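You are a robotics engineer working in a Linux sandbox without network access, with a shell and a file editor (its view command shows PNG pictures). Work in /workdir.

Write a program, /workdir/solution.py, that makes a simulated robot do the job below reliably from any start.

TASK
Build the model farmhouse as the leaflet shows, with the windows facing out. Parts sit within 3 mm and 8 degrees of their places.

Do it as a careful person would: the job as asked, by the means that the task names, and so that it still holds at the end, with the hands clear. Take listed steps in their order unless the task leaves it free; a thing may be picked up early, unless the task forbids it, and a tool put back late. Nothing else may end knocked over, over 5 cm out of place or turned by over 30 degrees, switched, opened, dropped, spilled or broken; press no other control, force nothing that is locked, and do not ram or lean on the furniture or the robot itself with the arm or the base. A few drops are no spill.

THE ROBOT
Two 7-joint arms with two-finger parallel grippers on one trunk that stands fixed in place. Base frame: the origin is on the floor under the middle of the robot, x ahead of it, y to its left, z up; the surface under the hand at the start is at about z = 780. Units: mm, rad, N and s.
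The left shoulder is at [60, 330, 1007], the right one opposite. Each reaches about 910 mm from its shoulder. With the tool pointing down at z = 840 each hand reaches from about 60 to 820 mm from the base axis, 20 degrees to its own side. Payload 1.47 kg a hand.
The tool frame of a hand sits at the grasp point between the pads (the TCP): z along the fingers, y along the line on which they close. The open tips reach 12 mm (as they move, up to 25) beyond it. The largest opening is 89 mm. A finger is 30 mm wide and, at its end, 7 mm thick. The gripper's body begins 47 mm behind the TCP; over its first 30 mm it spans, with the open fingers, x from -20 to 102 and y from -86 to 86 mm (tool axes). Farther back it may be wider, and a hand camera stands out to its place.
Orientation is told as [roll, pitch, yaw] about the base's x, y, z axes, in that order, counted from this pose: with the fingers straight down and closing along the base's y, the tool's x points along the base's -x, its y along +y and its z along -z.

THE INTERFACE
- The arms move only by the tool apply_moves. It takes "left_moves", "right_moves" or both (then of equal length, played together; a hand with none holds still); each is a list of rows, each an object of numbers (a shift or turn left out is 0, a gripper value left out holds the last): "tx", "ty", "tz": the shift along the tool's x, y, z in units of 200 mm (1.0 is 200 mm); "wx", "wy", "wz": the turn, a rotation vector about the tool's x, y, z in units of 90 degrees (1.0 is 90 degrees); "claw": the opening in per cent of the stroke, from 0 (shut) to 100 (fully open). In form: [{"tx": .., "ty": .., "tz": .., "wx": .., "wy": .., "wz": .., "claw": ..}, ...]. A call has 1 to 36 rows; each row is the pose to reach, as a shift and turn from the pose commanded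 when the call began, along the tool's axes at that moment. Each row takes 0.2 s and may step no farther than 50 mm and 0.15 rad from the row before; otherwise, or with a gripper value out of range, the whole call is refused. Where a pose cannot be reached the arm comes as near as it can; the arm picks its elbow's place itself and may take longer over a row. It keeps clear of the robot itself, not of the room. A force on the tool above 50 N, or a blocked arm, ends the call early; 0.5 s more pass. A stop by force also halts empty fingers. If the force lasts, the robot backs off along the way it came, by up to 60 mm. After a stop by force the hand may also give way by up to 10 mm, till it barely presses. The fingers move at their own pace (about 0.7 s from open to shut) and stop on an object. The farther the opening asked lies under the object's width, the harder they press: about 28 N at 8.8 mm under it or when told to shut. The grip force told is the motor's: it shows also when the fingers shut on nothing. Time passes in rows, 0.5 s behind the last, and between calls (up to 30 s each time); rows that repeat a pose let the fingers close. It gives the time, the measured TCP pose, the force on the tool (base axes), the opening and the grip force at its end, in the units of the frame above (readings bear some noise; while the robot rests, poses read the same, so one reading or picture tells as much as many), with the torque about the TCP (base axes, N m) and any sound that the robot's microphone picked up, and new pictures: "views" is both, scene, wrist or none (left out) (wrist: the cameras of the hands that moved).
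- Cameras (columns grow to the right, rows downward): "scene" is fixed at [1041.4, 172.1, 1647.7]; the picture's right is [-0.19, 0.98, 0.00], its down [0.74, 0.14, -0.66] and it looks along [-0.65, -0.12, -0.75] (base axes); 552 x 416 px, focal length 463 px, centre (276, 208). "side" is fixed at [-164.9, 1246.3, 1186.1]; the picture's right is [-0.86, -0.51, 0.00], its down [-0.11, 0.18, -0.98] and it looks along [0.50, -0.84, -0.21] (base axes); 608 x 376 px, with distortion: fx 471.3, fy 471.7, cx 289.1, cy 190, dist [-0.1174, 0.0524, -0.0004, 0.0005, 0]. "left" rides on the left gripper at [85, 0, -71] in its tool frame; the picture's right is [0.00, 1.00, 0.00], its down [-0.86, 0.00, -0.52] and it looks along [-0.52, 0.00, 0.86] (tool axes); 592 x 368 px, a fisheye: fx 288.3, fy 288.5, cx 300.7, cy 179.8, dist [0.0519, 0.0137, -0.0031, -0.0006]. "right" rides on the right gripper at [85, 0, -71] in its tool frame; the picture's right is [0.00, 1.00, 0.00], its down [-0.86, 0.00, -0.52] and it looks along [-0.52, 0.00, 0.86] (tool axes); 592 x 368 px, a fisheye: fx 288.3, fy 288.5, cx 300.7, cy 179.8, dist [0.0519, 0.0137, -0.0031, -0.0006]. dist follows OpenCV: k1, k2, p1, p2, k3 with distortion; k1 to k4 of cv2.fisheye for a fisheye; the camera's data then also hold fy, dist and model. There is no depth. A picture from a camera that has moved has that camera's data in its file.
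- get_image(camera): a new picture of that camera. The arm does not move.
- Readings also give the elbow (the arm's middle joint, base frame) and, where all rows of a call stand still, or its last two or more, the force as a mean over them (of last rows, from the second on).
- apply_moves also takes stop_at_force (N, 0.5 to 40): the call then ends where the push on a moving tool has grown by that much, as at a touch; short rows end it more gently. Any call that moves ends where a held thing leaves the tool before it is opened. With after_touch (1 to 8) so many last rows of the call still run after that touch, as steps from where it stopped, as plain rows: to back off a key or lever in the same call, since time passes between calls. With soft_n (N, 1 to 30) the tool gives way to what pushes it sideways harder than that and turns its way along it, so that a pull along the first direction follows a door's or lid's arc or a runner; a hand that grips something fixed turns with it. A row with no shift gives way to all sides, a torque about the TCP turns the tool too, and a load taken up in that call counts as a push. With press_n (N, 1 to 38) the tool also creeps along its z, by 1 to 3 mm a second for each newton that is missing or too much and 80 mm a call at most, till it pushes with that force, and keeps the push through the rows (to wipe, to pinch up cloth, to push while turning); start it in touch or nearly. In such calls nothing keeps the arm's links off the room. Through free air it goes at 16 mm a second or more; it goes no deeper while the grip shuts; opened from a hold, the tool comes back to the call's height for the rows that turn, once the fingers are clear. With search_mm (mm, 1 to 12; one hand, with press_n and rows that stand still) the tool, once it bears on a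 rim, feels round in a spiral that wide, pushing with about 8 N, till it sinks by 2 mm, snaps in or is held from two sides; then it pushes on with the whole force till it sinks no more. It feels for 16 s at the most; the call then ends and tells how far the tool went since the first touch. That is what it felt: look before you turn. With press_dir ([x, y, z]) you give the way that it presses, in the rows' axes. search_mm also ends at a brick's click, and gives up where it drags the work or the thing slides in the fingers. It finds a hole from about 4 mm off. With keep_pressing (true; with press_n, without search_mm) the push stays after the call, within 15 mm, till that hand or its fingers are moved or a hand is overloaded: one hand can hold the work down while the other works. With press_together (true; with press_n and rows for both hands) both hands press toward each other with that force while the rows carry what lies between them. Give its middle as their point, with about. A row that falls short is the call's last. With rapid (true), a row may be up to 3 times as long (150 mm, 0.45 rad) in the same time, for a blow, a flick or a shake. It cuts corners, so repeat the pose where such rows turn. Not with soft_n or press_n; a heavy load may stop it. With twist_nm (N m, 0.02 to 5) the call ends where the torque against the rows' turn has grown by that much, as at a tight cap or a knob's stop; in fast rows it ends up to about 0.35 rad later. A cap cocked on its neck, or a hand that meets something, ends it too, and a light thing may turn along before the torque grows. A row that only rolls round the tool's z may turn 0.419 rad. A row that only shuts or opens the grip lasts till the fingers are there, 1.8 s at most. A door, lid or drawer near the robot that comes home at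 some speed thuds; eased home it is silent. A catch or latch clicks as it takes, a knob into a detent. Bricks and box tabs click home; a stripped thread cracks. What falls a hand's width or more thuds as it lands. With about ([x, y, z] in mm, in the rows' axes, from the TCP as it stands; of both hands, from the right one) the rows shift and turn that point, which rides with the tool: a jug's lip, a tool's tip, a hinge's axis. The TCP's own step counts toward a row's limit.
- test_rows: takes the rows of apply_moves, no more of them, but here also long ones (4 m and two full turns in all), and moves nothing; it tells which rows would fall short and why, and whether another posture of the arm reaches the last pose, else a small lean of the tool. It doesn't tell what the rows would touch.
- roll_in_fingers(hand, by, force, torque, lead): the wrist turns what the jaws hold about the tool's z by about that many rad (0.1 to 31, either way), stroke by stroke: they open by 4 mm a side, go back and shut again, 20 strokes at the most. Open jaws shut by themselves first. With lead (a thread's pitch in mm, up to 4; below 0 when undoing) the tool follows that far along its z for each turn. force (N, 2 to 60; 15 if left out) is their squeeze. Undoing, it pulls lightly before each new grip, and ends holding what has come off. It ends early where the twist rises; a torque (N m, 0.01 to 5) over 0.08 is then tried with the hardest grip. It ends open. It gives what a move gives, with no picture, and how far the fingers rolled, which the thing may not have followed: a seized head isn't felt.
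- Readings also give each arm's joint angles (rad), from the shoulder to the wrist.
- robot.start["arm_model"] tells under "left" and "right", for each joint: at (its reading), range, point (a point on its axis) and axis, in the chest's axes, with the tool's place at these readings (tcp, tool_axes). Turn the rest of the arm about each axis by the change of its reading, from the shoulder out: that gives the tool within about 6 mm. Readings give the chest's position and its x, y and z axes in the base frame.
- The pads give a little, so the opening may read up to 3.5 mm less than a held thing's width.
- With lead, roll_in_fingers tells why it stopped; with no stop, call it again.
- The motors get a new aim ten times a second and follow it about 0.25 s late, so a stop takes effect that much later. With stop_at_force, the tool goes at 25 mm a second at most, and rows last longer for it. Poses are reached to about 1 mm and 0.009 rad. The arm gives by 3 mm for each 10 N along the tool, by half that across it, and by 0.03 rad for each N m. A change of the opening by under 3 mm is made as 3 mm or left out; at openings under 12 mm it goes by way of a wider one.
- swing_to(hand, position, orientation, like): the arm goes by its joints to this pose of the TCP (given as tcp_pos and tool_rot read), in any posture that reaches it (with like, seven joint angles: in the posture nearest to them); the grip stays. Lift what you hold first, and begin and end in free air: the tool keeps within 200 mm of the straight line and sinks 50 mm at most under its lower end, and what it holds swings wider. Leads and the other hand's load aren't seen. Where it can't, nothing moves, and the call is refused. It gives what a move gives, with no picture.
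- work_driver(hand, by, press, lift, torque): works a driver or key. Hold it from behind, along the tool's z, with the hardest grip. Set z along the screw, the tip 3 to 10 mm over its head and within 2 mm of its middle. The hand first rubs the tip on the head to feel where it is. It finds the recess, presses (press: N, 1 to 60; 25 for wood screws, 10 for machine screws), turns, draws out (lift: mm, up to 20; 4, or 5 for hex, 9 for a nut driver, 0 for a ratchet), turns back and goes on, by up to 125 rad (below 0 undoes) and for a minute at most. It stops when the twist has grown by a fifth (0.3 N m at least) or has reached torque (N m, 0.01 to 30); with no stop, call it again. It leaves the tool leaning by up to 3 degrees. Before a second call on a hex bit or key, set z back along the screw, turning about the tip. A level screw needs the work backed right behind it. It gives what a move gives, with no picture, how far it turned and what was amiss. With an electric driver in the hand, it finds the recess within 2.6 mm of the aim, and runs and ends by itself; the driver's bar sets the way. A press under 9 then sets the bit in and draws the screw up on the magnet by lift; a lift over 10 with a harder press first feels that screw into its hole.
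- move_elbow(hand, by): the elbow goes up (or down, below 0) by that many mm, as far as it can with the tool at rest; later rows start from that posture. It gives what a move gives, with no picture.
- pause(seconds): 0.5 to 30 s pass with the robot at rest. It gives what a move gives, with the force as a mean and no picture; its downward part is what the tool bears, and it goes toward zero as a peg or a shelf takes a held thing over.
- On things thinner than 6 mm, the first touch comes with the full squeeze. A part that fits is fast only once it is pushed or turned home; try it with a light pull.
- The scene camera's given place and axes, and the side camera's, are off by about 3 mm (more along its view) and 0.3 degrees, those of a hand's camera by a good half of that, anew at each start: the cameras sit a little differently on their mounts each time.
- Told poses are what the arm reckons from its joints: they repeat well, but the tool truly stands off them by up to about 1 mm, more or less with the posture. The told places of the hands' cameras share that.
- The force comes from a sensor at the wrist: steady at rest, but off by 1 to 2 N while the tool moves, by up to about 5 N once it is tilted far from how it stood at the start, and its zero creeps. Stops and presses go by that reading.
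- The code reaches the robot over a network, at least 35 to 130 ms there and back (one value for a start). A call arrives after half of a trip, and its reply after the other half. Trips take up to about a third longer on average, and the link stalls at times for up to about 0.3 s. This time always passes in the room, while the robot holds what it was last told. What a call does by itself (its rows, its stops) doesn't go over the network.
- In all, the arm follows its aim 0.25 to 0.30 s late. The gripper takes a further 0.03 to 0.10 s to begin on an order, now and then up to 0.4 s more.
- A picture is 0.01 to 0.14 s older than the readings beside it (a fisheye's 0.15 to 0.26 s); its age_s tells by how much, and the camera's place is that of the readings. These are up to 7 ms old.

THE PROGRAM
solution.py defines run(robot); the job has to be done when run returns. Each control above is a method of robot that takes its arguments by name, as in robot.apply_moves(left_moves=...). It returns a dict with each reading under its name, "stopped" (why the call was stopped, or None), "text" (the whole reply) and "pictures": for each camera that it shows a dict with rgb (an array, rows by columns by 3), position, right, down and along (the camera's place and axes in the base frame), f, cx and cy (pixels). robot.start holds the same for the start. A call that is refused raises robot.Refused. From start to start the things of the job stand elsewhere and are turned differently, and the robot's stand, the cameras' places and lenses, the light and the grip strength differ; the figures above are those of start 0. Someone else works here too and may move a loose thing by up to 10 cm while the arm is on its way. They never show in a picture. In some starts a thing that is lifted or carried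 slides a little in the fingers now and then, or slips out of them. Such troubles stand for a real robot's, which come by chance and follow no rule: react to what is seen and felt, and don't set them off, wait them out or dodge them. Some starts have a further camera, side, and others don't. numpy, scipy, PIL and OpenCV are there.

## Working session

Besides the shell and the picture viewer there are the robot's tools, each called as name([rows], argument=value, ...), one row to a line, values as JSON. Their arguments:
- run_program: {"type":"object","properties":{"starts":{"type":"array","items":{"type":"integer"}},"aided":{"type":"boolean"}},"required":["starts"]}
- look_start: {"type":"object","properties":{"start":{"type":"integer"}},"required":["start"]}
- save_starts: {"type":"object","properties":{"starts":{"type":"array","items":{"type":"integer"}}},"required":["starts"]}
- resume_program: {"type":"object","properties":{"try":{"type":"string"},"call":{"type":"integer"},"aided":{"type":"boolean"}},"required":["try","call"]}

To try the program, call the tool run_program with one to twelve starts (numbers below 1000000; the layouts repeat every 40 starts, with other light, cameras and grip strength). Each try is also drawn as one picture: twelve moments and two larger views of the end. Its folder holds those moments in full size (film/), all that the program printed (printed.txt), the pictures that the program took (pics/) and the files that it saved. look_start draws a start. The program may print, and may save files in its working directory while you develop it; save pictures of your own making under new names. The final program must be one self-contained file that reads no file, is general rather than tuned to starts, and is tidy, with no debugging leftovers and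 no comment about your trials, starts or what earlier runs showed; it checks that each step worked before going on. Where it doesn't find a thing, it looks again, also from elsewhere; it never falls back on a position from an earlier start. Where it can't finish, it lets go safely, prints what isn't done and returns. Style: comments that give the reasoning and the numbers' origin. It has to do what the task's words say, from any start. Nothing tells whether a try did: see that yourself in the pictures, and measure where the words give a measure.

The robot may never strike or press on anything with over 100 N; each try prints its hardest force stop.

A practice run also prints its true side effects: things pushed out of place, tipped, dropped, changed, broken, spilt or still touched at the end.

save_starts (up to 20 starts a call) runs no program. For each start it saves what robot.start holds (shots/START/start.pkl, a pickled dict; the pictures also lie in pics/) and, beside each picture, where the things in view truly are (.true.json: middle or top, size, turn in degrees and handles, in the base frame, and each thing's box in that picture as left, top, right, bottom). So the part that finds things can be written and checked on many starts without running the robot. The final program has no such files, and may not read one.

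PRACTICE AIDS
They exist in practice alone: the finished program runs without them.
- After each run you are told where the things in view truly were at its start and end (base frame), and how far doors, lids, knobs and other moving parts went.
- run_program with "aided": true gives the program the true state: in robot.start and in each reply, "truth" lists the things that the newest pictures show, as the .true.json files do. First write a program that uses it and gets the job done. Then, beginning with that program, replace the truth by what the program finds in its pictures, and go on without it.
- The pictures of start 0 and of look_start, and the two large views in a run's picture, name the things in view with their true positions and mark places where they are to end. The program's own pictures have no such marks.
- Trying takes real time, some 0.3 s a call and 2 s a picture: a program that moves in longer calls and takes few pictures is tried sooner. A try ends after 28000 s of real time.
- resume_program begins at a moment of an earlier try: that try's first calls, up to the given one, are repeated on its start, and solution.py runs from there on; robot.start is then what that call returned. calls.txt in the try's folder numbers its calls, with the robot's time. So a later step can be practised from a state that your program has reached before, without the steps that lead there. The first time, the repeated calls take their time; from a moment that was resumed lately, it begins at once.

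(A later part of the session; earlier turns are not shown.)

```bash
cd /workdir && cat src/h_handle.py src/e_scene.py
```

```text
# ----------------------------------------------------------------------------------------------
# Taking a part and setting it down.
# ----------------------------------------------------------------------------------------------
# Shutting 6 mm under a part's width grips with about 20 N, some thirty times the roof's weight.
SQUEEZE = 6
# The longest pins and notches engage over 10 mm.
ENTRY = 12
# A beam that catches at one end stands 4.5 mm too high there, so half of that at its middle.
SEATED = 1.9
# How far a part on the ground, one in a hand, and the house may be from where they are thought to be (see fit).
ON_GROUND, IN_AIR, STANDING = (3, 3, 1, 1, 1, 3), (2, 2, 2, 1.5, 1.5, 1.5), (2, 2, 1.5, 0.3, 0.3, 1)


def go(scene, arm, goal, gap=None):
    """Takes the hand to the goal, and gives the picture from there."""
    if not scene.travel(arm, goal, gap, look=True):
        arm.refused.append(goal)
        raise Trouble(f'the {arm.name} arm has no way to where it is needed')
    return arm.view


def move(arm, goal, step=15, look=False):
    """A short straight move that is known to be free."""
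    stopped = arm.follow(line(arm.pose, goal, step), look=look)
    if stopped:
        raise Trouble(f'the {arm.name} arm was stopped ({stopped})')
    return arm.view


def lower(arm, T, start, step, beyond=0):
    """From start mm above T, goes down to T and a little beyond, till it feels a touch; gives how far
    above T it ended. A stop takes 0.25 s, in which rows of 1 mm add 4 N and rows of 2.5 mm add 10 N.
    The joints stick by up to 0.5 mm; that drops out if the move before this one went down too."""
    top = raised(T, start)
    arm.follow([*line(arm.pose, top, 5), top, *line(top, raised(T, -beyond), step)], stop_at_force=2)
    return (arm.pose[:3, 3] - T[:3, 3]) @ (raised(T, 1) - T)[:3, 3]


def confirm(scene, part, view, spread=ON_GROUND):
    """Brings the part's pose up to date with a new picture. If it is not there, it counts as lost."""
    score, T = refine(part.kind, part.pose, [view], scene.solids(part), spread)
    if score < SEEN:
        scene.lose(part)
        raise Trouble(f'the {part.kind.name} is no longer where it was')
    part.pose = T


def grasp(scene, plan, spread=ON_GROUND):
    """Shuts the fingers on the part where it is."""
    arm, part, expected = plan.arm, plan.part, plan.part.pose
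    confirm(scene, part, go(scene, arm, stand_off(arm, part.pose @ plan.tool @ plan.lean), plan.gap), spread)
    part.pose = part.kind.settled(part.pose)
    distance, angle = part.kind.misfit(part.pose, expected)
    if distance > 4 or angle > 6:
        raise Trouble(f'the {part.kind.name} lies {distance:.0f} mm and {angle:.0f} degrees from where it was')
    T = part.pose @ plan.tool @ plan.lean
    move(arm, raised(T, 30), 8)
    short = lower(arm, T, 25, 2.5)
    # An early touch, as on a pad of paper beside the part, does no harm if the pads still reach over it.
    tip = apply(arm.pose, [0, 0, tip_of(plan.width)])
    if short > 1.5 and not (short < 9 and apply(part.pose, part.kind.shape.corners)[:, 2].max() > tip[2] + 3.5):
        scene.lose(part)
        raise Trouble(f'the fingers met something {short:.0f} mm above their grip on the {part.kind.name}')
    # The fingers centre the part between them; in their plane it stays where it lay.
    x, _, z = (inv(T) @ arm.pose)[:3, 3]
    arm.set_gap(plan.width - SQUEEZE)
    arm.load, arm.grip, arm.width = part, inv(T @ shift(x, 0, z) @ inv(plan.lean)) @ part.pose, plan.width
    if abs(arm.gap - plan.width) > 3:
        arm.load = None
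        arm.set_gap(plan.gap)
        scene.lose(part)
        raise Trouble(f'the fingers missed the {part.kind.name}')


def see_load(arm):
    """Measures how the load sits in the fingers; False if the picture does not tell. It can only slide and
    turn in the plane of the pads, and now and then it does, so the fit is also begun from several such slides."""
    shape, pads = arm.load.kind.shape, shift(z=tip_of(arm.width) - 7)

    def fitted(slide, spread, reaches):
        start = arm.pose @ pads @ slide @ inv(pads) @ arm.grip
        T = fit([(shape, UPRIGHT)], start, [arm.view], [], np.array(spread), reaches, arm.pose @ pads)
        return agreement(shape, T, [arm.view], []), T

    if not arm.holds():
        raise Trouble(f'the {arm.load.kind.name} has left the fingers')
    score, T = fitted(UPRIGHT, (1, 0.4, 1, 0.3, 1.5, 0.3), (4, 3, 2, 2))
    slid = max((fitted(shift(x, 0, z) @ turn(Y, angle), (3, 0.4, 3, 0.3, 6, 0.3), (7, 5, 3, 2, 2))
                for x, z, angle in itertools.product((0, -6, 6), (0, 5), (0, -12, 12))), key=first)
    if slid[0] > 1.6 * score:
        score, T = slid
    if score > SEEN / 2:
        arm.load.pose, arm.grip = T, inv(arm.pose) @ T
    return score > SEEN / 2


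def release_gap(scene, arm, goal):
    """The opening for letting go of the load at the goal; None if the hand has no room there."""
    return opening(scene, goal @ inv(arm.grip), arm.width, scene.obstacles(arm.load), surface(arm.load.kind.shape, goal), 1)[0]


def release(arm, gap):
    """Lets go and backs off."""
    arm.load = None
    arm.set_gap(gap)
    move(arm, raised(arm.pose, HOVER / 2), 8)
    move(arm, stand_off(arm, raised(arm.pose, -HOVER / 2)))


def set_down(scene, arm, goal):
    """Lays the load on the mat. If it is not clear how it hangs, that is done by feel from higher up."""
    part = arm.load
    go(scene, arm, stand_off(arm, goal @ inv(arm.grip)))
    known = see_load(arm)
    gap = release_gap(scene, arm, goal) or arm.width + 8
    if known:
        move(arm, raised(goal @ inv(arm.grip), 25), 8)
    short = lower(arm, goal @ inv(arm.grip), 6 if known else HOVER, 1.2, 4)
    if known and short > 4:
        raise Trouble(f'something lies where the {part.kind.name} was to be set down')
    part.pose = part.kind.settled(part.pose)
    release(arm, gap)
    confirm(scene, part, arm.look())
    part.pose = part.kind.settled(part.pose)


def insert(scene, arm, locate):
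    """Sets the load into the house. locate gives its goal from a picture. The goal and the load are
    measured in the same picture, so that the errors of arm and camera drop out."""
    def aim():
        if not see_load(arm):
            raise Trouble(f'it is not clear how the {name} sits in the fingers')
        goal = locate(arm.view)
        gap = release_gap(scene, arm, goal)
        if gap is None:
            raise Trouble(f'the fingers have no room to set the {name} in as they hold it')
        return goal, goal @ inv(arm.grip), gap

    name = arm.load.kind.name
    # The play is 1 mm each way and nothing is chamfered. After a catch, feel round in steps of a little less.
    offsets = sorted(0.85 * grid(range(-2, 3), range(-2, 3), 0).reshape(-1, 3), key=np.linalg.norm)
    _, T, _ = aim()
    for count in (9, 13, 25):
        move(arm, raised(T, ENTRY + 10), 8, look=True)
        goal, T, gap = aim()
        move(arm, raised(T, ENTRY), 5)
        height = ENTRY
        for offset in offsets[:count]:
            height = lower(arm, shift(*goal[:3, :3] @ offset) @ T, min(height + 2.5, ENTRY), 1, 3)
            if not arm.holds():
                raise Trouble(f'the {name} has left the fingers')
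            if height < SEATED:
                return release(arm, gap)
    raise Trouble(f'the {name} catches on the way into its place')


def check_seat(scene, part, goal, view):
    """Makes sure that no corner of the part is 3 mm from where it belongs. The play allows it 1 mm
    sideways, so the fit is told that anything more is rather a matter of height."""
    shape = part.kind.shape
    angle = np.degrees(0.7 / shape.radius)
    fits = [refine(part.kind, T, [view], scene.solids(part), (0.7, 0.7, 2, 3 * angle, 3 * angle, angle))
            for T in (goal, part.pose, shift(z=3) @ goal)]
    score, T = max(fits, key=first)
    if score < SEEN:
        scene.lose(part)
        raise Trouble(f'the {part.kind.name} is not in its place')
    part.pose, off = T, np.linalg.norm(apply(T, shape.corners) - apply(goal, shape.corners), axis=1).max()
    if off > 3:
        raise Trouble(f'the {part.kind.name} sits up to {off:.1f} mm off its place')


# ----------------------------------------------------------------------------------------------
# What stands where, and how to get about without touching it.
# ----------------------------------------------------------------------------------------------
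class Part:
    """unseen holds the turns that bring to -y those sides of a long beam that may yet have windows."""

    def __init__(self, kind, pose):
        self.kind, self.pose, self.unseen = kind, pose, spins(2) if kind is LONG else []

    @property
    def middle(self):
        return apply(self.pose, self.kind.shape.middle)


def find_board(views):
    """The place and heading at which a rectangle of the mat's size covers the most green."""
    cell, best = 4, (-np.inf, None)
    points = grid(np.arange(0, 1200, cell), np.arange(-1000, 1000, cell), MAT_Z)[:, :, 0]
    green = np.zeros(points.shape[:2], np.float32)
    for view in views:
        r, g, b = np.moveaxis(sample(view.smooth, view.project(points)), -1, 0)
        seen = view.sees(points.reshape(-1, 3)).reshape(green.shape)
        green += seen * np.where((g > 1.1 * r) & (g > b), 1, -0.5)
    for yaw in range(-20, 21):
        inside = apply(turn(Z, -yaw), grid(np.arange(-75, 76), np.arange(-130, 131), 0)[:, :, 0] * cell)
        mat = np.clip((MAT.high[:2] - np.abs(inside[..., :2])) / cell + 0.5, 0, 1).prod(-1)
        cover = cv2.filter2D(green, -1, (mat / mat.sum()).astype(np.float32), borderType=cv2.BORDER_CONSTANT)
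        if cover.max() > best[0]:
            best = cover.max(), shift(*points.reshape(-1, 3)[cover.argmax()]) @ turn(Z, yaw)
    return fit([(MAT, UPRIGHT)], best[1], views, [], [5, 5, 0.1, 0.1, 0.1, 1], (5, 4, 3, 2)) if best[0] > 0.15 else None


def mat_tone(view, board):
    """The mat's tone as this camera shows it, against which all paints are judged."""
    points = apply(board, MAT.face)
    points = points[view.sees(points) & (unit(view.eye - points)[:, 2] > 0.5)]
    tones = sample(view.tones, view.project(points)[:, None])[:, 0]
    return np.median(tones[tones[:, 1] <= np.median(tones[:, 1])], axis=0) if len(points) > 50 else np.zeros(3)


def surface(shape, T):
    return apply(T, np.vstack([shape.edge, shape.face[::2]]))


def clearances(solid, T, points, limit=30):
    """How far each piece of the solid, put at T, is from the nearest of the points."""
    local = apply(inv(T), points)
    near = local[((local > solid.low - limit) & (local < solid.high + limit)).all(1)]
    return solid.gaps(near).min(0, initial=limit)


class Scene:
    def __init__(self, board):
        self.board, self.parts, self.lost = board, [], []
        self.leaflet = board @ LEAFLET_PLACE

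    def lose(self, part):
        """The part's pose now only tells where to look for it."""
        if part in self.parts:
            self.parts.remove(part)
            self.lost.append(part)

    def regain(self, part):
        if part in self.lost:
            self.lost.remove(part)
            self.parts.append(part)

    def solids(self, *without):
        return [(LEAFLET, self.leaflet), *((p.kind.shape, p.pose) for p in self.parts if p not in without)]

    def obstacles(self, *without):
        """Points on everything but the flat ground, 5 mm apart or less on the parts. A lost part
        may stand anywhere within 100 mm of its last place, so it gets a lid that wide."""
        lids = [grid(*[np.arange(-1, 1.01, 0.07) * (100 + p.kind.shape.radius)] * 2, MAT_Z + p.kind.shape.high[2]).reshape(-1, 3)
                + p.middle * [1, 1, 0] for p in self.lost]
        return np.vstack([apply(self.board, BOARD.edge), *lids, *(surface(*item) for item in self.solids(*without))])

    def ground(self, points):
        on_board = (np.abs(apply(inv(self.board), points)[..., :2]) <= BOARD.high[:2]).all(-1)
        return np.where(on_board, MAT_Z, TABLE_Z)

    def room(self, arm, T, gap, points):
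        """The least distance of the hand at T, its forearm and its load from anything."""
        moving = [(hand(round(gap)), T)] + ([(arm.load.kind.shape, T @ arm.grip)] if arm.load else [])
        _, _, _, wrist, elbow = arm.posture(T)
        tall = points[points[:, 2] > min(wrist[2], elbow[2]) - 90]
        share = np.clip((tall - wrist) @ (elbow - wrist) / arm.FORE ** 2, 0, 1)
        forearm = np.linalg.norm(tall - wrist - share[:, None] * (elbow - wrist), axis=1).min(initial=200) - 60
        return min(forearm, *(min(clearances(solid, at, points).min(), apply(at, solid.corners)[:, 2].min() - MAT_Z)
                              for solid, at in moving))

    def route(self, arm, goal, gap):
        """The lowest of a few ways to the goal that stays within reach and clear of everything."""
        start, points, gap = arm.pose, self.obstacles(arm.load), max(gap, arm.gap)
        ends = [max(self.room(arm, T, gap, points), 0) for T in (start, goal)]

        def clear(poses):
            # The arm cuts corners, so the room asked for grows to 25 mm away from the two ends.
            for T in poses[np.argsort(np.arange(len(poses)) % 5, kind='stable')]:
                need = min(25, *(0.8 * room + 0.2 * (apart(T, end)[0] + apart(T, end)[1]) - 2
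                                 for room, end in zip(ends, (start, goal))))
                if self.room(arm, T, gap, points) < need:
                    return False
            return True

        for lift, back in sorted(itertools.product((None, 0, 30, 70, 120, 180), (0, 80, 180)),
                                 key=lambda way: (-20 if way[0] is None else way[0]) + way[1]):
            vias = [start.copy(), goal.copy()]
            for via in vias:
                via[2, 3] = via[2, 3] if lift is None else max(start[2, 3], goal[2, 3]) + lift
                via[:2, 3] += back * unit(arm.shoulder[:2] + [150, 0] - via[:2, 3])
            # The last joint cannot turn round and round: take the way that does not pass its end.
            for extra in (0, -1, 1):
                middle = line(*vias, extra_turns=extra)
                if np.abs(np.diff([arm.roll, *arm.posture(middle)[2]])).max() < 120:
                    break
            legs = [line(start, vias[0]), middle, line(vias[1], goal)]
            poses = np.concatenate([leg for leg, begin in zip(legs, (start, *vias)) if sum(apart(begin, leg[-1])) > 0.5] or legs[2:])
            spare, bend = arm.posture(poses)[:2]
            if (spare.min() > min(5, spare[0] - 1) and spare.max() < max(420, spare[0] + 1) and bend.min() > min(8, bend[0] - 1)
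                    and clear(poses) and arm.can_follow(poses)):
                return poses
        return None

    def travel(self, arm, goal, gap=None, look=False):
        """Takes the hand to the goal. False if there is no way there."""
        poses = self.route(arm, goal, arm.gap if gap is None else gap)
        if poses is None:
            return False
        stopped = arm.follow(poses, gap, look)
        if stopped:
            raise Trouble(f'the {arm.name} arm was stopped on its way ({stopped})')
        return True

    def look(self, arm, eye, targets):
        """A picture from the eye's place, with the hand turned to show most of the targets; or None."""
        poses = np.array([turn(Z, yaw) @ turn(Y, pitch) @ DOWN for yaw in range(0, 360, 30) for pitch in (0, 13, 26)])
        cameras = poses @ CAMERA
        poses[:, :3, 3] = eye - cameras[:, :3, 3]
        # The picture spans 56 degrees to either side and 36 up and down; the fingers fill its lower part.
        aside, below = np.degrees(np.arcsin(unit(targets - eye) @ cameras[:, :3, :2])).transpose(2, 0, 1)
        shown = ((np.abs(aside) < 50) & (below > -30) & (below < 20)).mean(1)
        strain, roll = arm.strain(poses), arm.posture(poses)[2]
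        points = self.obstacles(arm.load)
        ranked = [k for k in np.argsort(np.abs(roll - arm.roll) / 90 + 2 * strain - 10 * shown) if strain[k] < 1 and shown[k] > 0.3]
        roomy = (poses[k] for k in ranked if self.room(arm, poses[k], arm.gap, points) > 20)
        if not any(self.travel(arm, T, look=True) for T in itertools.islice(roomy, 3)):
            return None
        arm.view.blockers += [(arm.load.kind.shape, arm.load.pose)] if arm.load else []
        return arm.view
```

```bash
cd /workdir && cat src/i_job.py; cat dev/diag.py
```

```text
# ----------------------------------------------------------------------------------------------
# The job.
# ----------------------------------------------------------------------------------------------
class Builder:
    def __init__(self, robot):
        self.arms = [Arm(robot, name) for name in ('left', 'right')]
        self.scene = None
        # What is built so far counts as one part with the base. Of the parts that locate others, the places are kept.
        self.house, self.places = Part(BASE, None), {BASE: UPRIGHT}
        self.wanted = [kind for kind, _, _ in STEPS]

    def other(self, arm):
        return self.arms[arm is self.arms[0]]

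    # Looking ------------------------------------------------------------------------------------
    def begin(self):
        """Finds the board, from the start poses or else from others as high up, and then the parts."""
        for x, yaw in ((None, 0), (350, 90), (450, 180)):
            for arm in self.arms if x else ():
                arm.follow(line(arm.pose, shift(x, 300 * arm.side, 1150) @ turn(Z, yaw * arm.side) @ DOWN), look=True)
            board = find_board([arm.view for arm in self.arms])
            if board is not None:
                self.scene = Scene(board)
                for arm in self.arms:
                    arm.cast = mat_tone(arm.view, board)
                return
        raise Trouble('the board with the kit is not to be seen')

    def park(self, arm):
        """High up on its own side, out of the other arm's way and its pictures."""
        spot = shift(300, 430 * arm.side, 1080)
        if apart(arm.pose, spot)[0] > 30:
            poses = spot @ np.array(spins(12)) @ DOWN
            order = np.argsort(3 * arm.strain(poses) + np.abs(arm.posture(poses)[2] - arm.roll) / 180)
            any(self.scene.travel(arm, T) for T in poses[order[:4]])

    def view_from(self, eye, targets):
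        """A picture by an empty hand and the nearer one if it can, higher up if something is in the way; as a list of one or none."""
        for arm in sorted(self.arms, key=lambda arm: (bool(arm.load), -arm.side * eye[1])):
            self.park(self.other(arm))
            for higher in (0, 60, 120):
                view = self.scene.look(arm, eye + higher * Z, targets)
                if view:
                    return [view]
        return []

    def missing(self):
        """The kinds that are still needed and not in the scene, largest first. Windows are told apart later."""
        lacking = (collections.Counter(map(plain, [self.house.kind, *self.wanted]))
                   - collections.Counter(plain(part.kind) for part in self.scene.parts))
        return sorted(lacking.elements(), key=lambda kind: -kind.shape.radius)

    def find(self, views, low, high):
        """Looks in the pictures for the lost parts at their last places, then for all that is missing between two corners."""
        scene = self.scene
        for part in list(scene.lost):
            score, T = refine(part.kind, part.pose, views, scene.solids())
            if plain(part.kind) in self.missing() and score > FOUND and overlap(part.kind.shape, T, scene.solids()) < 0.1:
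                part.pose = part.kind.settled(T)
                scene.regain(part)
        detect(scene, views, self.missing(), low, high)
        self.house = next((part for part in scene.parts if part.kind is self.house.kind), self.house)
        scene.lost = [part for part in scene.lost if plain(part.kind) in self.missing()]
        for part in scene.parts:
            self.read_sides(part, views)

    def survey(self, zigzag):
        """Looks over the whole board and the table round it, in a zigzag 235 mm up."""
        scene, board = self.scene, self.scene.board
        field = apply(board, grid(np.linspace(-140, 190, 8), np.linspace(-540, 540, 25), 0).reshape(-1, 3))
        eyes = [apply(board, [(-80, 90)[(k + zigzag) % 2], y, 235]) for k, y in enumerate(np.linspace(-490, 490, 12))]
        views = [view for eye in sorted(eyes, key=lambda eye: (eye[1] > 0, abs(eye[1])))
                 for view in self.view_from(eye, field[np.linalg.norm(field - eye, axis=1) < 340])]
        # Whatever the pictures no longer show in its place has been moved.
        for part in [part for part in scene.parts if all(part is not arm.load for arm in self.arms)]:
            if refine(part.kind, part.pose, views, scene.solids(part))[0] < SEEN:
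                scene.lose(part)
        self.find(views, board[:3, 3] - [170, 580, 0], board[:3, 3] + [250, 580, 0])

    def search(self):
        """Looks for what is missing: first round where things were lost, then everywhere."""
        for part in list(self.scene.lost):
            if part in self.scene.lost:
                centre = np.array([*part.middle[:2], MAT_Z])
                targets = centre + grid(*[np.linspace(-110, 110, 7)] * 2, 0).reshape(-1, 3)
                views = [view for way in ([-90, 0, 215], [50, 90, 215], [50, -90, 215]) for view in self.view_from(centre + way, targets)]
                self.find(views, centre - 150, centre + 150)
        for zigzag in (0, 1):
            if self.missing():
                self.survey(zigzag)
        # The others are low, or these pictures would have shown them.
        self.scene.lost = [part for part in self.scene.lost if part is self.house]

    def read_sides(self, part, views):
        """Notes which sides of a long beam the pictures show plain, or that it is a window beam."""
        found = [has_windows(part.pose @ side, views, near(part.middle, self.scene.solids(part))) for side in part.unseen]
        if any(found):
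            part.kind, part.pose, part.unseen = WINDOW, part.pose @ part.unseen[found.index(True)], []
        else:
            part.unseen = [side for side, windows in zip(part.unseen, found) if windows is None]

    def candidates(self, kind):
        """The loose parts that are surely of this kind; if need be, after a look at more sides of the long beams."""
        def sure():
            windows_known = sum(part.kind is WINDOW for part in self.scene.parts) >= self.wanted.count(WINDOW)
            return [part for part in self.scene.parts if part.kind is kind and (windows_known or not part.unseen)]

        for part in [part for part in self.scene.parts if part.unseen and plain(kind) is LONG]:
            for side, (out, up) in itertools.product(part.unseen, ((110, 170), (75, 150))):
                normal = -(part.pose @ side)[:3, 1]
                if not sure() and any(side is other for other in part.unseen) and normal[2] > -0.3:
                    self.read_sides(part, self.view_from(part.middle + out * normal * [1, 1, 0] + up * Z, part.middle[None]))
        return sure()

    def track(self, parent, view):
        """Brings the house up to date with a picture, and gives the pose of the part in it that locates the next."""
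        loose = self.scene.solids(self.house)
        self.house.pose = refine(self.house.kind, self.house.pose, [view], loose, STANDING)[1]
        T = self.house.pose @ self.places[parent]
        if parent is not BASE:
            # That part has 1 mm of play itself, and may have been nudged.
            T = fit([(parent.shape, UPRIGHT)], T, [view], near(T[:3, 3], loose), np.array([1, 1, 0.2, 0.3, 0.3, 0.6]), (3, 2, 2))
        return T

    # Planning -----------------------------------------------------------------------------------
    def goals(self, kind, parent, place):
        return self.house.pose @ self.places[parent] @ place @ kind.twins

    def best_plan(self, parts, goals, bound=np.inf, askew=(0,)):
        best = None
        for part, arm, angle in itertools.product(parts, self.arms, askew):
            # Changing hands takes a few seconds.
            change = 0.5 * (arm.pose[2, 3] > self.other(arm).pose[2, 3])
            plan = plan_carry(self.scene, arm, part, goals, bound - change, angle)
            if plan:
                best, bound = plan._replace(cost=plan.cost + change), plan.cost + change
        return best

    def spots(self, part, rest, count):
        """Free places on the mat, between the house and where both arms reach well."""
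        return list(itertools.islice(free_spots(self.scene, part, rest, (self.house.middle + [400, 0, 0]) / 2), count))

    def spot_poses(self, part, rest, count):
        return np.reshape([T for spot in self.spots(part, rest, count) for T in both_ways(part.kind, spot)], (-1, 4, 4))

    def plan_stage(self, part, goals, bound, askew=(0,), rest=UPRIGHT):
        """A plan that lays the part on the mat, from where it goes to the goals for less than bound."""
        best, start = None, part.pose
        for spot in self.spots(part, rest, 12):
            part.pose = spot
            onward = self.best_plan([part], goals, bound)
            part.pose = start
            plan = onward and self.best_plan([part], both_ways(part.kind, spot), 3 * (bound - onward.cost), askew)
            if plan:
                best, bound = plan, onward.cost + plan.cost / 3
                if bound < 2:
                    break
        return best

    # Carrying -----------------------------------------------------------------------------------
    def take(self, plan):
        self.park(self.other(plan.arm))
        grasp(self.scene, plan)
        move(plan.arm, stand_off(plan.arm, plan.arm.pose))

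    def shift_part(self, plan):
        """Carries out a plan that ends on the mat, if there is one."""
        if plan:
            self.take(plan)
            set_down(self.scene, plan.arm, plan.goal)
        return bool(plan)

    def hand_over(self, part):
        """Stands the part upright on the mat by passing it from hand to hand. False if that cannot be done."""
        scene, goals, plan = self.scene, self.spot_poses(part, UPRIGHT, 4), None
        for arm in self.arms:
            plan = plan_offer(scene, arm, self.other(arm), part, goals, plan.cost if plan else 40) or plan
        if not plan:
            return False
        giver, taker = plan.arm, self.other(plan.arm)
        self.take(plan)
        go(scene, giver, plan.goal @ inv(plan.tool))
        see_load(giver)
        with offered(scene, part, giver.pose, giver.grip, giver.gap):
            onward = plan_carry(scene, taker, part, goals)
            if not onward:
                raise Trouble(f'the {taker.name} hand cannot take the {part.kind.name} as it is held out')
            grasp(scene, onward, IN_AIR)
        release(giver, giver.width + 8)
        with offered(scene, part, taker.pose, taker.grip, taker.gap):
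            self.park(giver)
        set_down(scene, taker, onward.goal)
        return True

    def put_down(self, arm):
        """Lays the load on the mat any way that its grip allows, upright if it can."""
        part = arm.load
        self.park(self.other(arm))
        for rest in (*part.kind.rests, DOWN @ arm.grip):
            goals = self.spot_poses(part, rest, 12)
            costs = awkwardness(self.scene, arm, goals @ inv(arm.grip), np.full(len(goals), arm.width)) + np.linspace(0, 2, len(goals))
            for goal in goals[np.argsort(costs)[:np.isfinite(costs).sum()]]:
                if release_gap(self.scene, arm, goal):
                    return set_down(self.scene, arm, goal)
        raise Trouble(f'there is no place to lay the {part.kind.name} down')

    def ease(self, part, goals):
        """Does one thing that helps with a part that cannot be carried to the goals as it lies. False if nothing does."""
        upright, askew = part.kind.is_upright(part.pose), (0, -10, 10)
        if self.shift_part(self.plan_stage(part, goals, 30)) or not upright and self.hand_over(part):
            return True
        if self.shift_part(self.plan_stage(part, goals, 30, askew[1:])):
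            return True
        # A part that lies on its head needs two quarter turns; one that is hard to reach is brought nearer as it lies.
        for rest in () if upright else part.kind.rests[1:]:
            if self.shift_part(self.best_plan([part], self.spot_poses(part, rest, 4), askew=askew)):
                return True
        own = surface(part.kind.shape, part.pose)
        gaps = {other: clearances(other.kind.shape, other.pose, own, 45).min() for other in self.scene.parts
                if other not in (part, self.house)}
        return any(self.shift_part(self.best_plan([other], self.spot_poses(other, rest, 4), askew=askew))
                   for other in sorted(gaps, key=gaps.get) if gaps[other] < 45 for rest in other.kind.rests)

    def approach(self, arm, T):
        """Brings the hand above T and makes sure that the house is still there. A large load
        hides it and shades it, so if need be the hand steps aside for a second look."""
        above = stand_off(arm, T)
        for aside in (0, -140 * arm.side):
            view = go(self.scene, arm, shift(0, -aside, abs(aside) / 3) @ above)
            score, pose = refine(self.house.kind, self.house.pose, [view], self.scene.solids(self.house), STANDING)
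            if score > FOUND:
                self.house.pose = pose
                return go(self.scene, arm, above) if aside else view
        self.scene.lose(self.house)
        raise Trouble('the house is no longer where it was')

    def side_view(self, arm, part):
        """A picture across the part's length and from about 45 degrees, where an end that stands too high shows."""
        size = part.kind.shape.high - part.kind.shape.low
        across = part.pose[:3, np.argmin(size[:2])] if size[:2].max() > 40 else unit(arm.pose[:3, 0] * [1, 1, 0])
        ways = sorted((across, -across), key=lambda way: way @ (self.house.middle - part.middle + 150 * X))
        for (out, up), way in itertools.product(((125, 125), (95, 150)), ways):
            view = self.scene.look(arm, part.middle + out * way + up * Z, apply(part.pose, part.kind.shape.corners))
            if view:
                return view
        return arm.look()

    def fit_in(self, plan, parent, place):
        """Carries the load to the house, sets it in, and checks that it sits there."""
        arm, part = plan.arm, plan.part
        as_held = place @ part.kind.twins[np.argmin([apart(plan.goal, T)[1] for T in self.goals(part.kind, parent, place)])]
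        self.approach(arm, plan.goal @ inv(arm.grip))
        insert(self.scene, arm, lambda view: self.track(parent, view) @ as_held)
        view = self.side_view(arm, part)
        located = self.track(parent, view)
        check_seat(self.scene, part, located @ as_held, view)
        self.places[part.kind] = inv(self.house.pose) @ located @ place
        pieces = self.house.kind.shape.pieces + posed(self.places[part.kind], part.kind.shape.pieces)
        self.house.kind = Kind('house', pieces, spins(1), spacing=3.0, sought=BASE.shape)
        self.scene.parts.remove(part)
        self.wanted.remove(part.kind)

    def advance(self, kind, parent, place):
        """One move toward having a part of this kind in this place. True when it is there."""
        if self.scene.lost or all(plain(part.kind) is not plain(kind) for part in self.scene.parts) or self.house.pose is None:
            self.search()
        if self.house not in self.scene.parts:
            raise Trouble('the house is not to be seen')
        for arm in self.arms:
            if arm.load:
                self.put_down(arm)
        parts, goals = self.candidates(kind), self.goals(kind, parent, place)
        direct = self.best_plan(parts, goals)
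        # A grasp that costs over 4 is a poor one to fit a part with, so rather take it anew from a better place.
        if direct and (direct.cost < 4 or not any(self.shift_part(self.plan_stage(part, goals, direct.cost - 1)) for part in parts)):
            self.take(direct)
            self.fit_in(direct, parent, place)
            return True
        # A long beam that lies on its side may be lying on windows.
        doubtful = [part for part in self.scene.parts if part.unseen and plain(kind) is LONG and part not in parts]
        if not direct and not any(self.ease(part, goals) for part in parts + doubtful):
            self.search()
            raise Trouble(f'no way was found to bring a {kind.name} to its place')
        return False

    def back_off(self):
        """After trouble: notes what has left the fingers, and lifts the hands clear."""
        for arm in self.arms:
            if arm.load and arm.holds():
                self.scene.regain(arm.load)
            elif arm.load:
                self.scene.lose(arm.load)
                arm.load = None
                arm.set_gap(arm.width + 8)
        for arm, _ in itertools.product(self.arms, range(4)):
            if self.scene.room(arm, arm.pose, arm.gap, self.scene.obstacles(arm.load)) < 20:
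                arm.follow(line(arm.pose, stand_off(arm, arm.pose), 8))

    def build(self):
        self.begin()
        for kind, parent, place in STEPS:
            for _ in range(12):
                try:
                    if self.advance(kind, parent, place):
                        break
                except Trouble as trouble:
                    print(trouble)
                    self.back_off()
            else:
                raise Trouble(f'the {kind.name} could not be set in')

    def finish(self):
        """Leaves both hands empty and clear of everything."""
        for arm in self.arms if self.scene else ():
            try:
                if arm.load:
                    self.put_down(arm)
                self.park(arm)
            except Trouble as trouble:
                print(trouble)
                self.back_off()


def plain(kind):
    return LONG if kind is WINDOW else kind


def run(robot):
    cv2.setNumThreads(1)
    builder = Builder(robot)
    try:
        builder.build()
    except Trouble as trouble:
        print(f'Not done: {trouble}. Still to be set in: {", ".join(kind.name for kind in builder.wanted)}.')
    builder.finish()


# ---- practice diagnostics (never part of the final file) ----
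import pickle, time, sys, traceback
_LOG = []; _PECKS = []; _T0 = time.time(); _NOW = [0.0, 0]
_F = open('diag.txt', 'w')
_print = print
def _say(*a): _print('[%4.0f|%3d]' % tuple(_NOW), *a, flush=True, file=_F)
def print(*a):
    _say('!!', *a); _print('[%d]' % _NOW[1], *a)
def _r(v, n=1): return ' '.join('%.*f' % (n, x) for x in np.ravel(v))
def _d(A, B):
    s = difference(A, B); return _r(s[:3]) + ' / ' + _r(np.degrees(s[3:]))
def _wrap(name, before=None, after=None, owner=None):
    space = globals() if owner is None else None
    f = space[name] if space else getattr(owner, name)
    def g(*a, **k):
        c = before(*a, **k) if before else None
        r = f(*a, **k)
        if after: after(c, r, *a, **k)
        return r
    if space: space[name] = g
    else: setattr(owner, name, g)
_SC = [0]; _B = [None]; _GOAL = [None]
_wrap('agreement', after=lambda c, r, *a, **k: _SC.__setitem__(0, r))
_wrap('__init__', after=lambda c, r, self, robot: _B.__setitem__(0, self), owner=Builder)
_conf = confirm
def confirm(scene, part, view, *a):
    P = part.pose; _keep(view, 'confirm', part)
    try: _conf(scene, part, view, *a)
    finally: _say('  confirm', part.kind.name, '%.2f' % _SC[0], _d(part.pose @ shift(*part.kind.shape.middle), P @ shift(*part.kind.shape.middle)))
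_sl = see_load
def see_load(arm):
    G = arm.grip; _keep(arm.view, 'load', arm.load)
    try: return _sl(arm)
    finally: _say('  load %.2f' % agreement(arm.load.kind.shape, arm.load.pose, [arm.view], []), _d(arm.grip @ shift(*arm.load.kind.shape.middle), G @ shift(*arm.load.kind.shape.middle)), 'gap', arm.gap)
def _before_track(self, parent, view):
    _keep(view, 'track', self.house); return self.house.pose, self.house.pose @ self.places[parent]
_wrap('track', before=_before_track, after=lambda c, r, self, parent, view: _say('  track %.2f' % _SC[0], _d(self.house.pose, c[0]), *(() if parent is BASE else ('parent', _d(r, self.house.pose @ self.places[parent])))), owner=Builder)
def _keep(view, what, part):
    scene = _B[0].scene
    _LOG.append(dict(call=_NOW[1], what=what, pic=view._pic, pose=view.pose, cast=view.cast, hand=[(view._gap, T) for _, T in view.blockers], board=scene.board, step=20 - len(_B[0].wanted),
                     parts=[(p.kind.name, p.pose, p.kind.shape.pieces if p.kind.name in ('house', 'hand') else None) for p in scene.parts], index=scene.parts.index(part) if part in scene.parts else None,
                     lost=[(p.kind.name, p.pose, p.kind.shape.pieces if p.kind.name == 'house' else None) for p in scene.lost]))
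def _after_read(c, r, self, reply):
    if self.view:
        p = reply['pictures'][self.name]; self.view._gap = self.gap
        self.view._pic = {**{k: p[k] for k in ('f', 'fy', 'cx', 'cy', 'dist')}, 'rgb': cv2.imencode('.png', np.asarray(p['rgb']))[1]}
_wrap('read', after=_after_read, owner=Arm)
_wrap('release_gap', before=lambda scene, arm, goal: _GOAL.__setitem__(0, goal))
_IN = [False]
_ins = insert
def insert(*a):
    _IN[0] = True
    try: return _ins(*a)
    finally: _IN[0] = False
def _after_lower(c, r, arm, T, *a):
    if _IN[0]:
        aim = _GOAL[0] @ inv(arm.grip); off = difference(arm.pose, aim)
        _PECKS.append(dict(kind=arm.load.kind.name, step=20 - len(_B[0].wanted), arm=arm.name, height=r, aim=aim, pose=arm.pose, goal=_GOAL[0], house=_B[0].house.pose, text=_LAST[0], force=arm.force))
        _say('  peck %.1f' % r, 'tool-xy', _r(off[:2] @ np.array([unit(aim[:2, 0]), unit(aim[:2, 1])]).T), 'yaw', _r(np.degrees(off[5])), (_LAST[0] or '-')[11:17])
    else: _say('  lower %.1f' % r, 'off', _d(arm.pose, raised(T, r)), 'F', _r(arm.force), (_LAST[0] or '-')[:17])
_wrap('lower', after=_after_lower)
def _plan(p):
    T = p.part.pose @ p.tool @ p.lean; U = p.goal @ p.tool
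    return '%s %s at %s cost %.1f gap %.0f tilt %.0f/%.0f lean %.0f tip %s -> %s' % (p.arm.name, p.part.kind.name, _r(p.part.middle, 0), p.cost, p.gap, angle_of(-T[2, 2]), angle_of(-U[2, 2]), apart(p.lean, UPRIGHT)[1], _r(apply(p.tool, [0, 0, tip_of(p.width)]), 0), _r(p.goal[:3, 3], 0))
_wrap('grasp', before=lambda scene, plan, *a: _say('GRASP', _plan(plan), 'real %.0f' % (time.time() - _T0)))
_wrap('find', before=lambda self, views, *a: [_keep(v, 'find', None) for v in views], after=lambda c, r, self, views, *a: _say('FIND', len(views), 'views; missing', [k.name for k in self.missing()]), owner=Builder)
_wrap('fit_in', after=lambda c, r, self, plan, parent, place: _say('PLACED', plan.part.kind.name, 'seen off by', _d(inv(self.house.pose) @ plan.part.kind.twin_near(plan.part.pose, self.house.pose @ self.places[plan.part.kind]), self.places[plan.part.kind]), 'house', _r(self.house.pose[:3, 3]), _r(heading(self.house.pose[:3, 0]))), owner=Builder)
_wrap('hand_over', before=lambda self, part: _say('HANDOVER?', part.kind.name), owner=Builder)
_wrap('ease', before=lambda self, part, goals: _say('EASE', part.kind.name, _r(part.middle, 0), 'up', _r(part.pose[2, :3], 2)), owner=Builder)
_cs = check_seat
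def check_seat(scene, part, goal, view):
    _keep(view, 'seat', part); _LOG[-1]['goal'] = goal
    try: _cs(scene, part, goal, view)
    finally:
        c = part.kind.shape.corners; d = apply(part.pose, c) - apply(goal, c)
        _say('  seat', part.kind.name, '%.2f' % agreement(part.kind.shape, part.pose, [view], scene.solids(part)), 'max %.1f z %.1f..%.1f' % (np.linalg.norm(d, axis=1).max(), d[:, 2].min(), d[:, 2].max()), 'slant %.0f' % angle_of(unit(view.eye - part.middle)[2]))
import os
_START = int(os.getcwd().split('start')[-1]) if 'start' in os.getcwd() else -1
_say('cwd', os.getcwd())
_FORCED = {2, 5, 6, 9, 11, 12, 14} if _START in (19, 20) else set()
_ins2 = insert
def insert(scene, arm, locate):
    global SEATED
    step = 20 - len(_B[0].wanted)
    if step not in _FORCED: return _ins2(scene, arm, locate)
    _FORCED.remove(step); keep = SEATED; SEATED = 8; _say('!! FORCED CATCH')
    end = 36 if arm.load.kind is SHORT else 46
    try: return _ins2(scene, arm, lambda view: locate(view) @ about([end * (-1) ** step, 0, 0], turn(Z, 1.6)))
    finally: SEATED = keep
_LAST = [None]
_run = run
def run(robot):
    for name in ('apply_moves', 'test_rows', 'swing_to', 'pause', 'move_elbow'):
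        def g(_f=getattr(robot, name), _n=name, **k):
            r = _f(**k); _NOW[1] += 1
            if 'time_s' in r: _NOW[0] = r['time_s']
            if _n == 'apply_moves':
                _LAST[0] = r['stopped']
                if r['stopped'] and 'stop_at_force' not in k: _say('  STOPPED', r['stopped'])
            if _n == 'test_rows' and 'every row is in reach' not in r['text']: _say('  test_rows:', r['text'][:230].replace('\n', ' '))
            return r
        setattr(robot, name, g)
    try: _run(robot)
    except Exception:
        _say('CRASH', traceback.format_exc()); raise
    finally:
        _say('END real %.0f cpu %.0f' % (time.time() - _T0, time.process_time())); pickle.dump(_LOG, open('log.pkl', 'wb')); pickle.dump(_PECKS, open('pecks.pkl', 'wb'))
```

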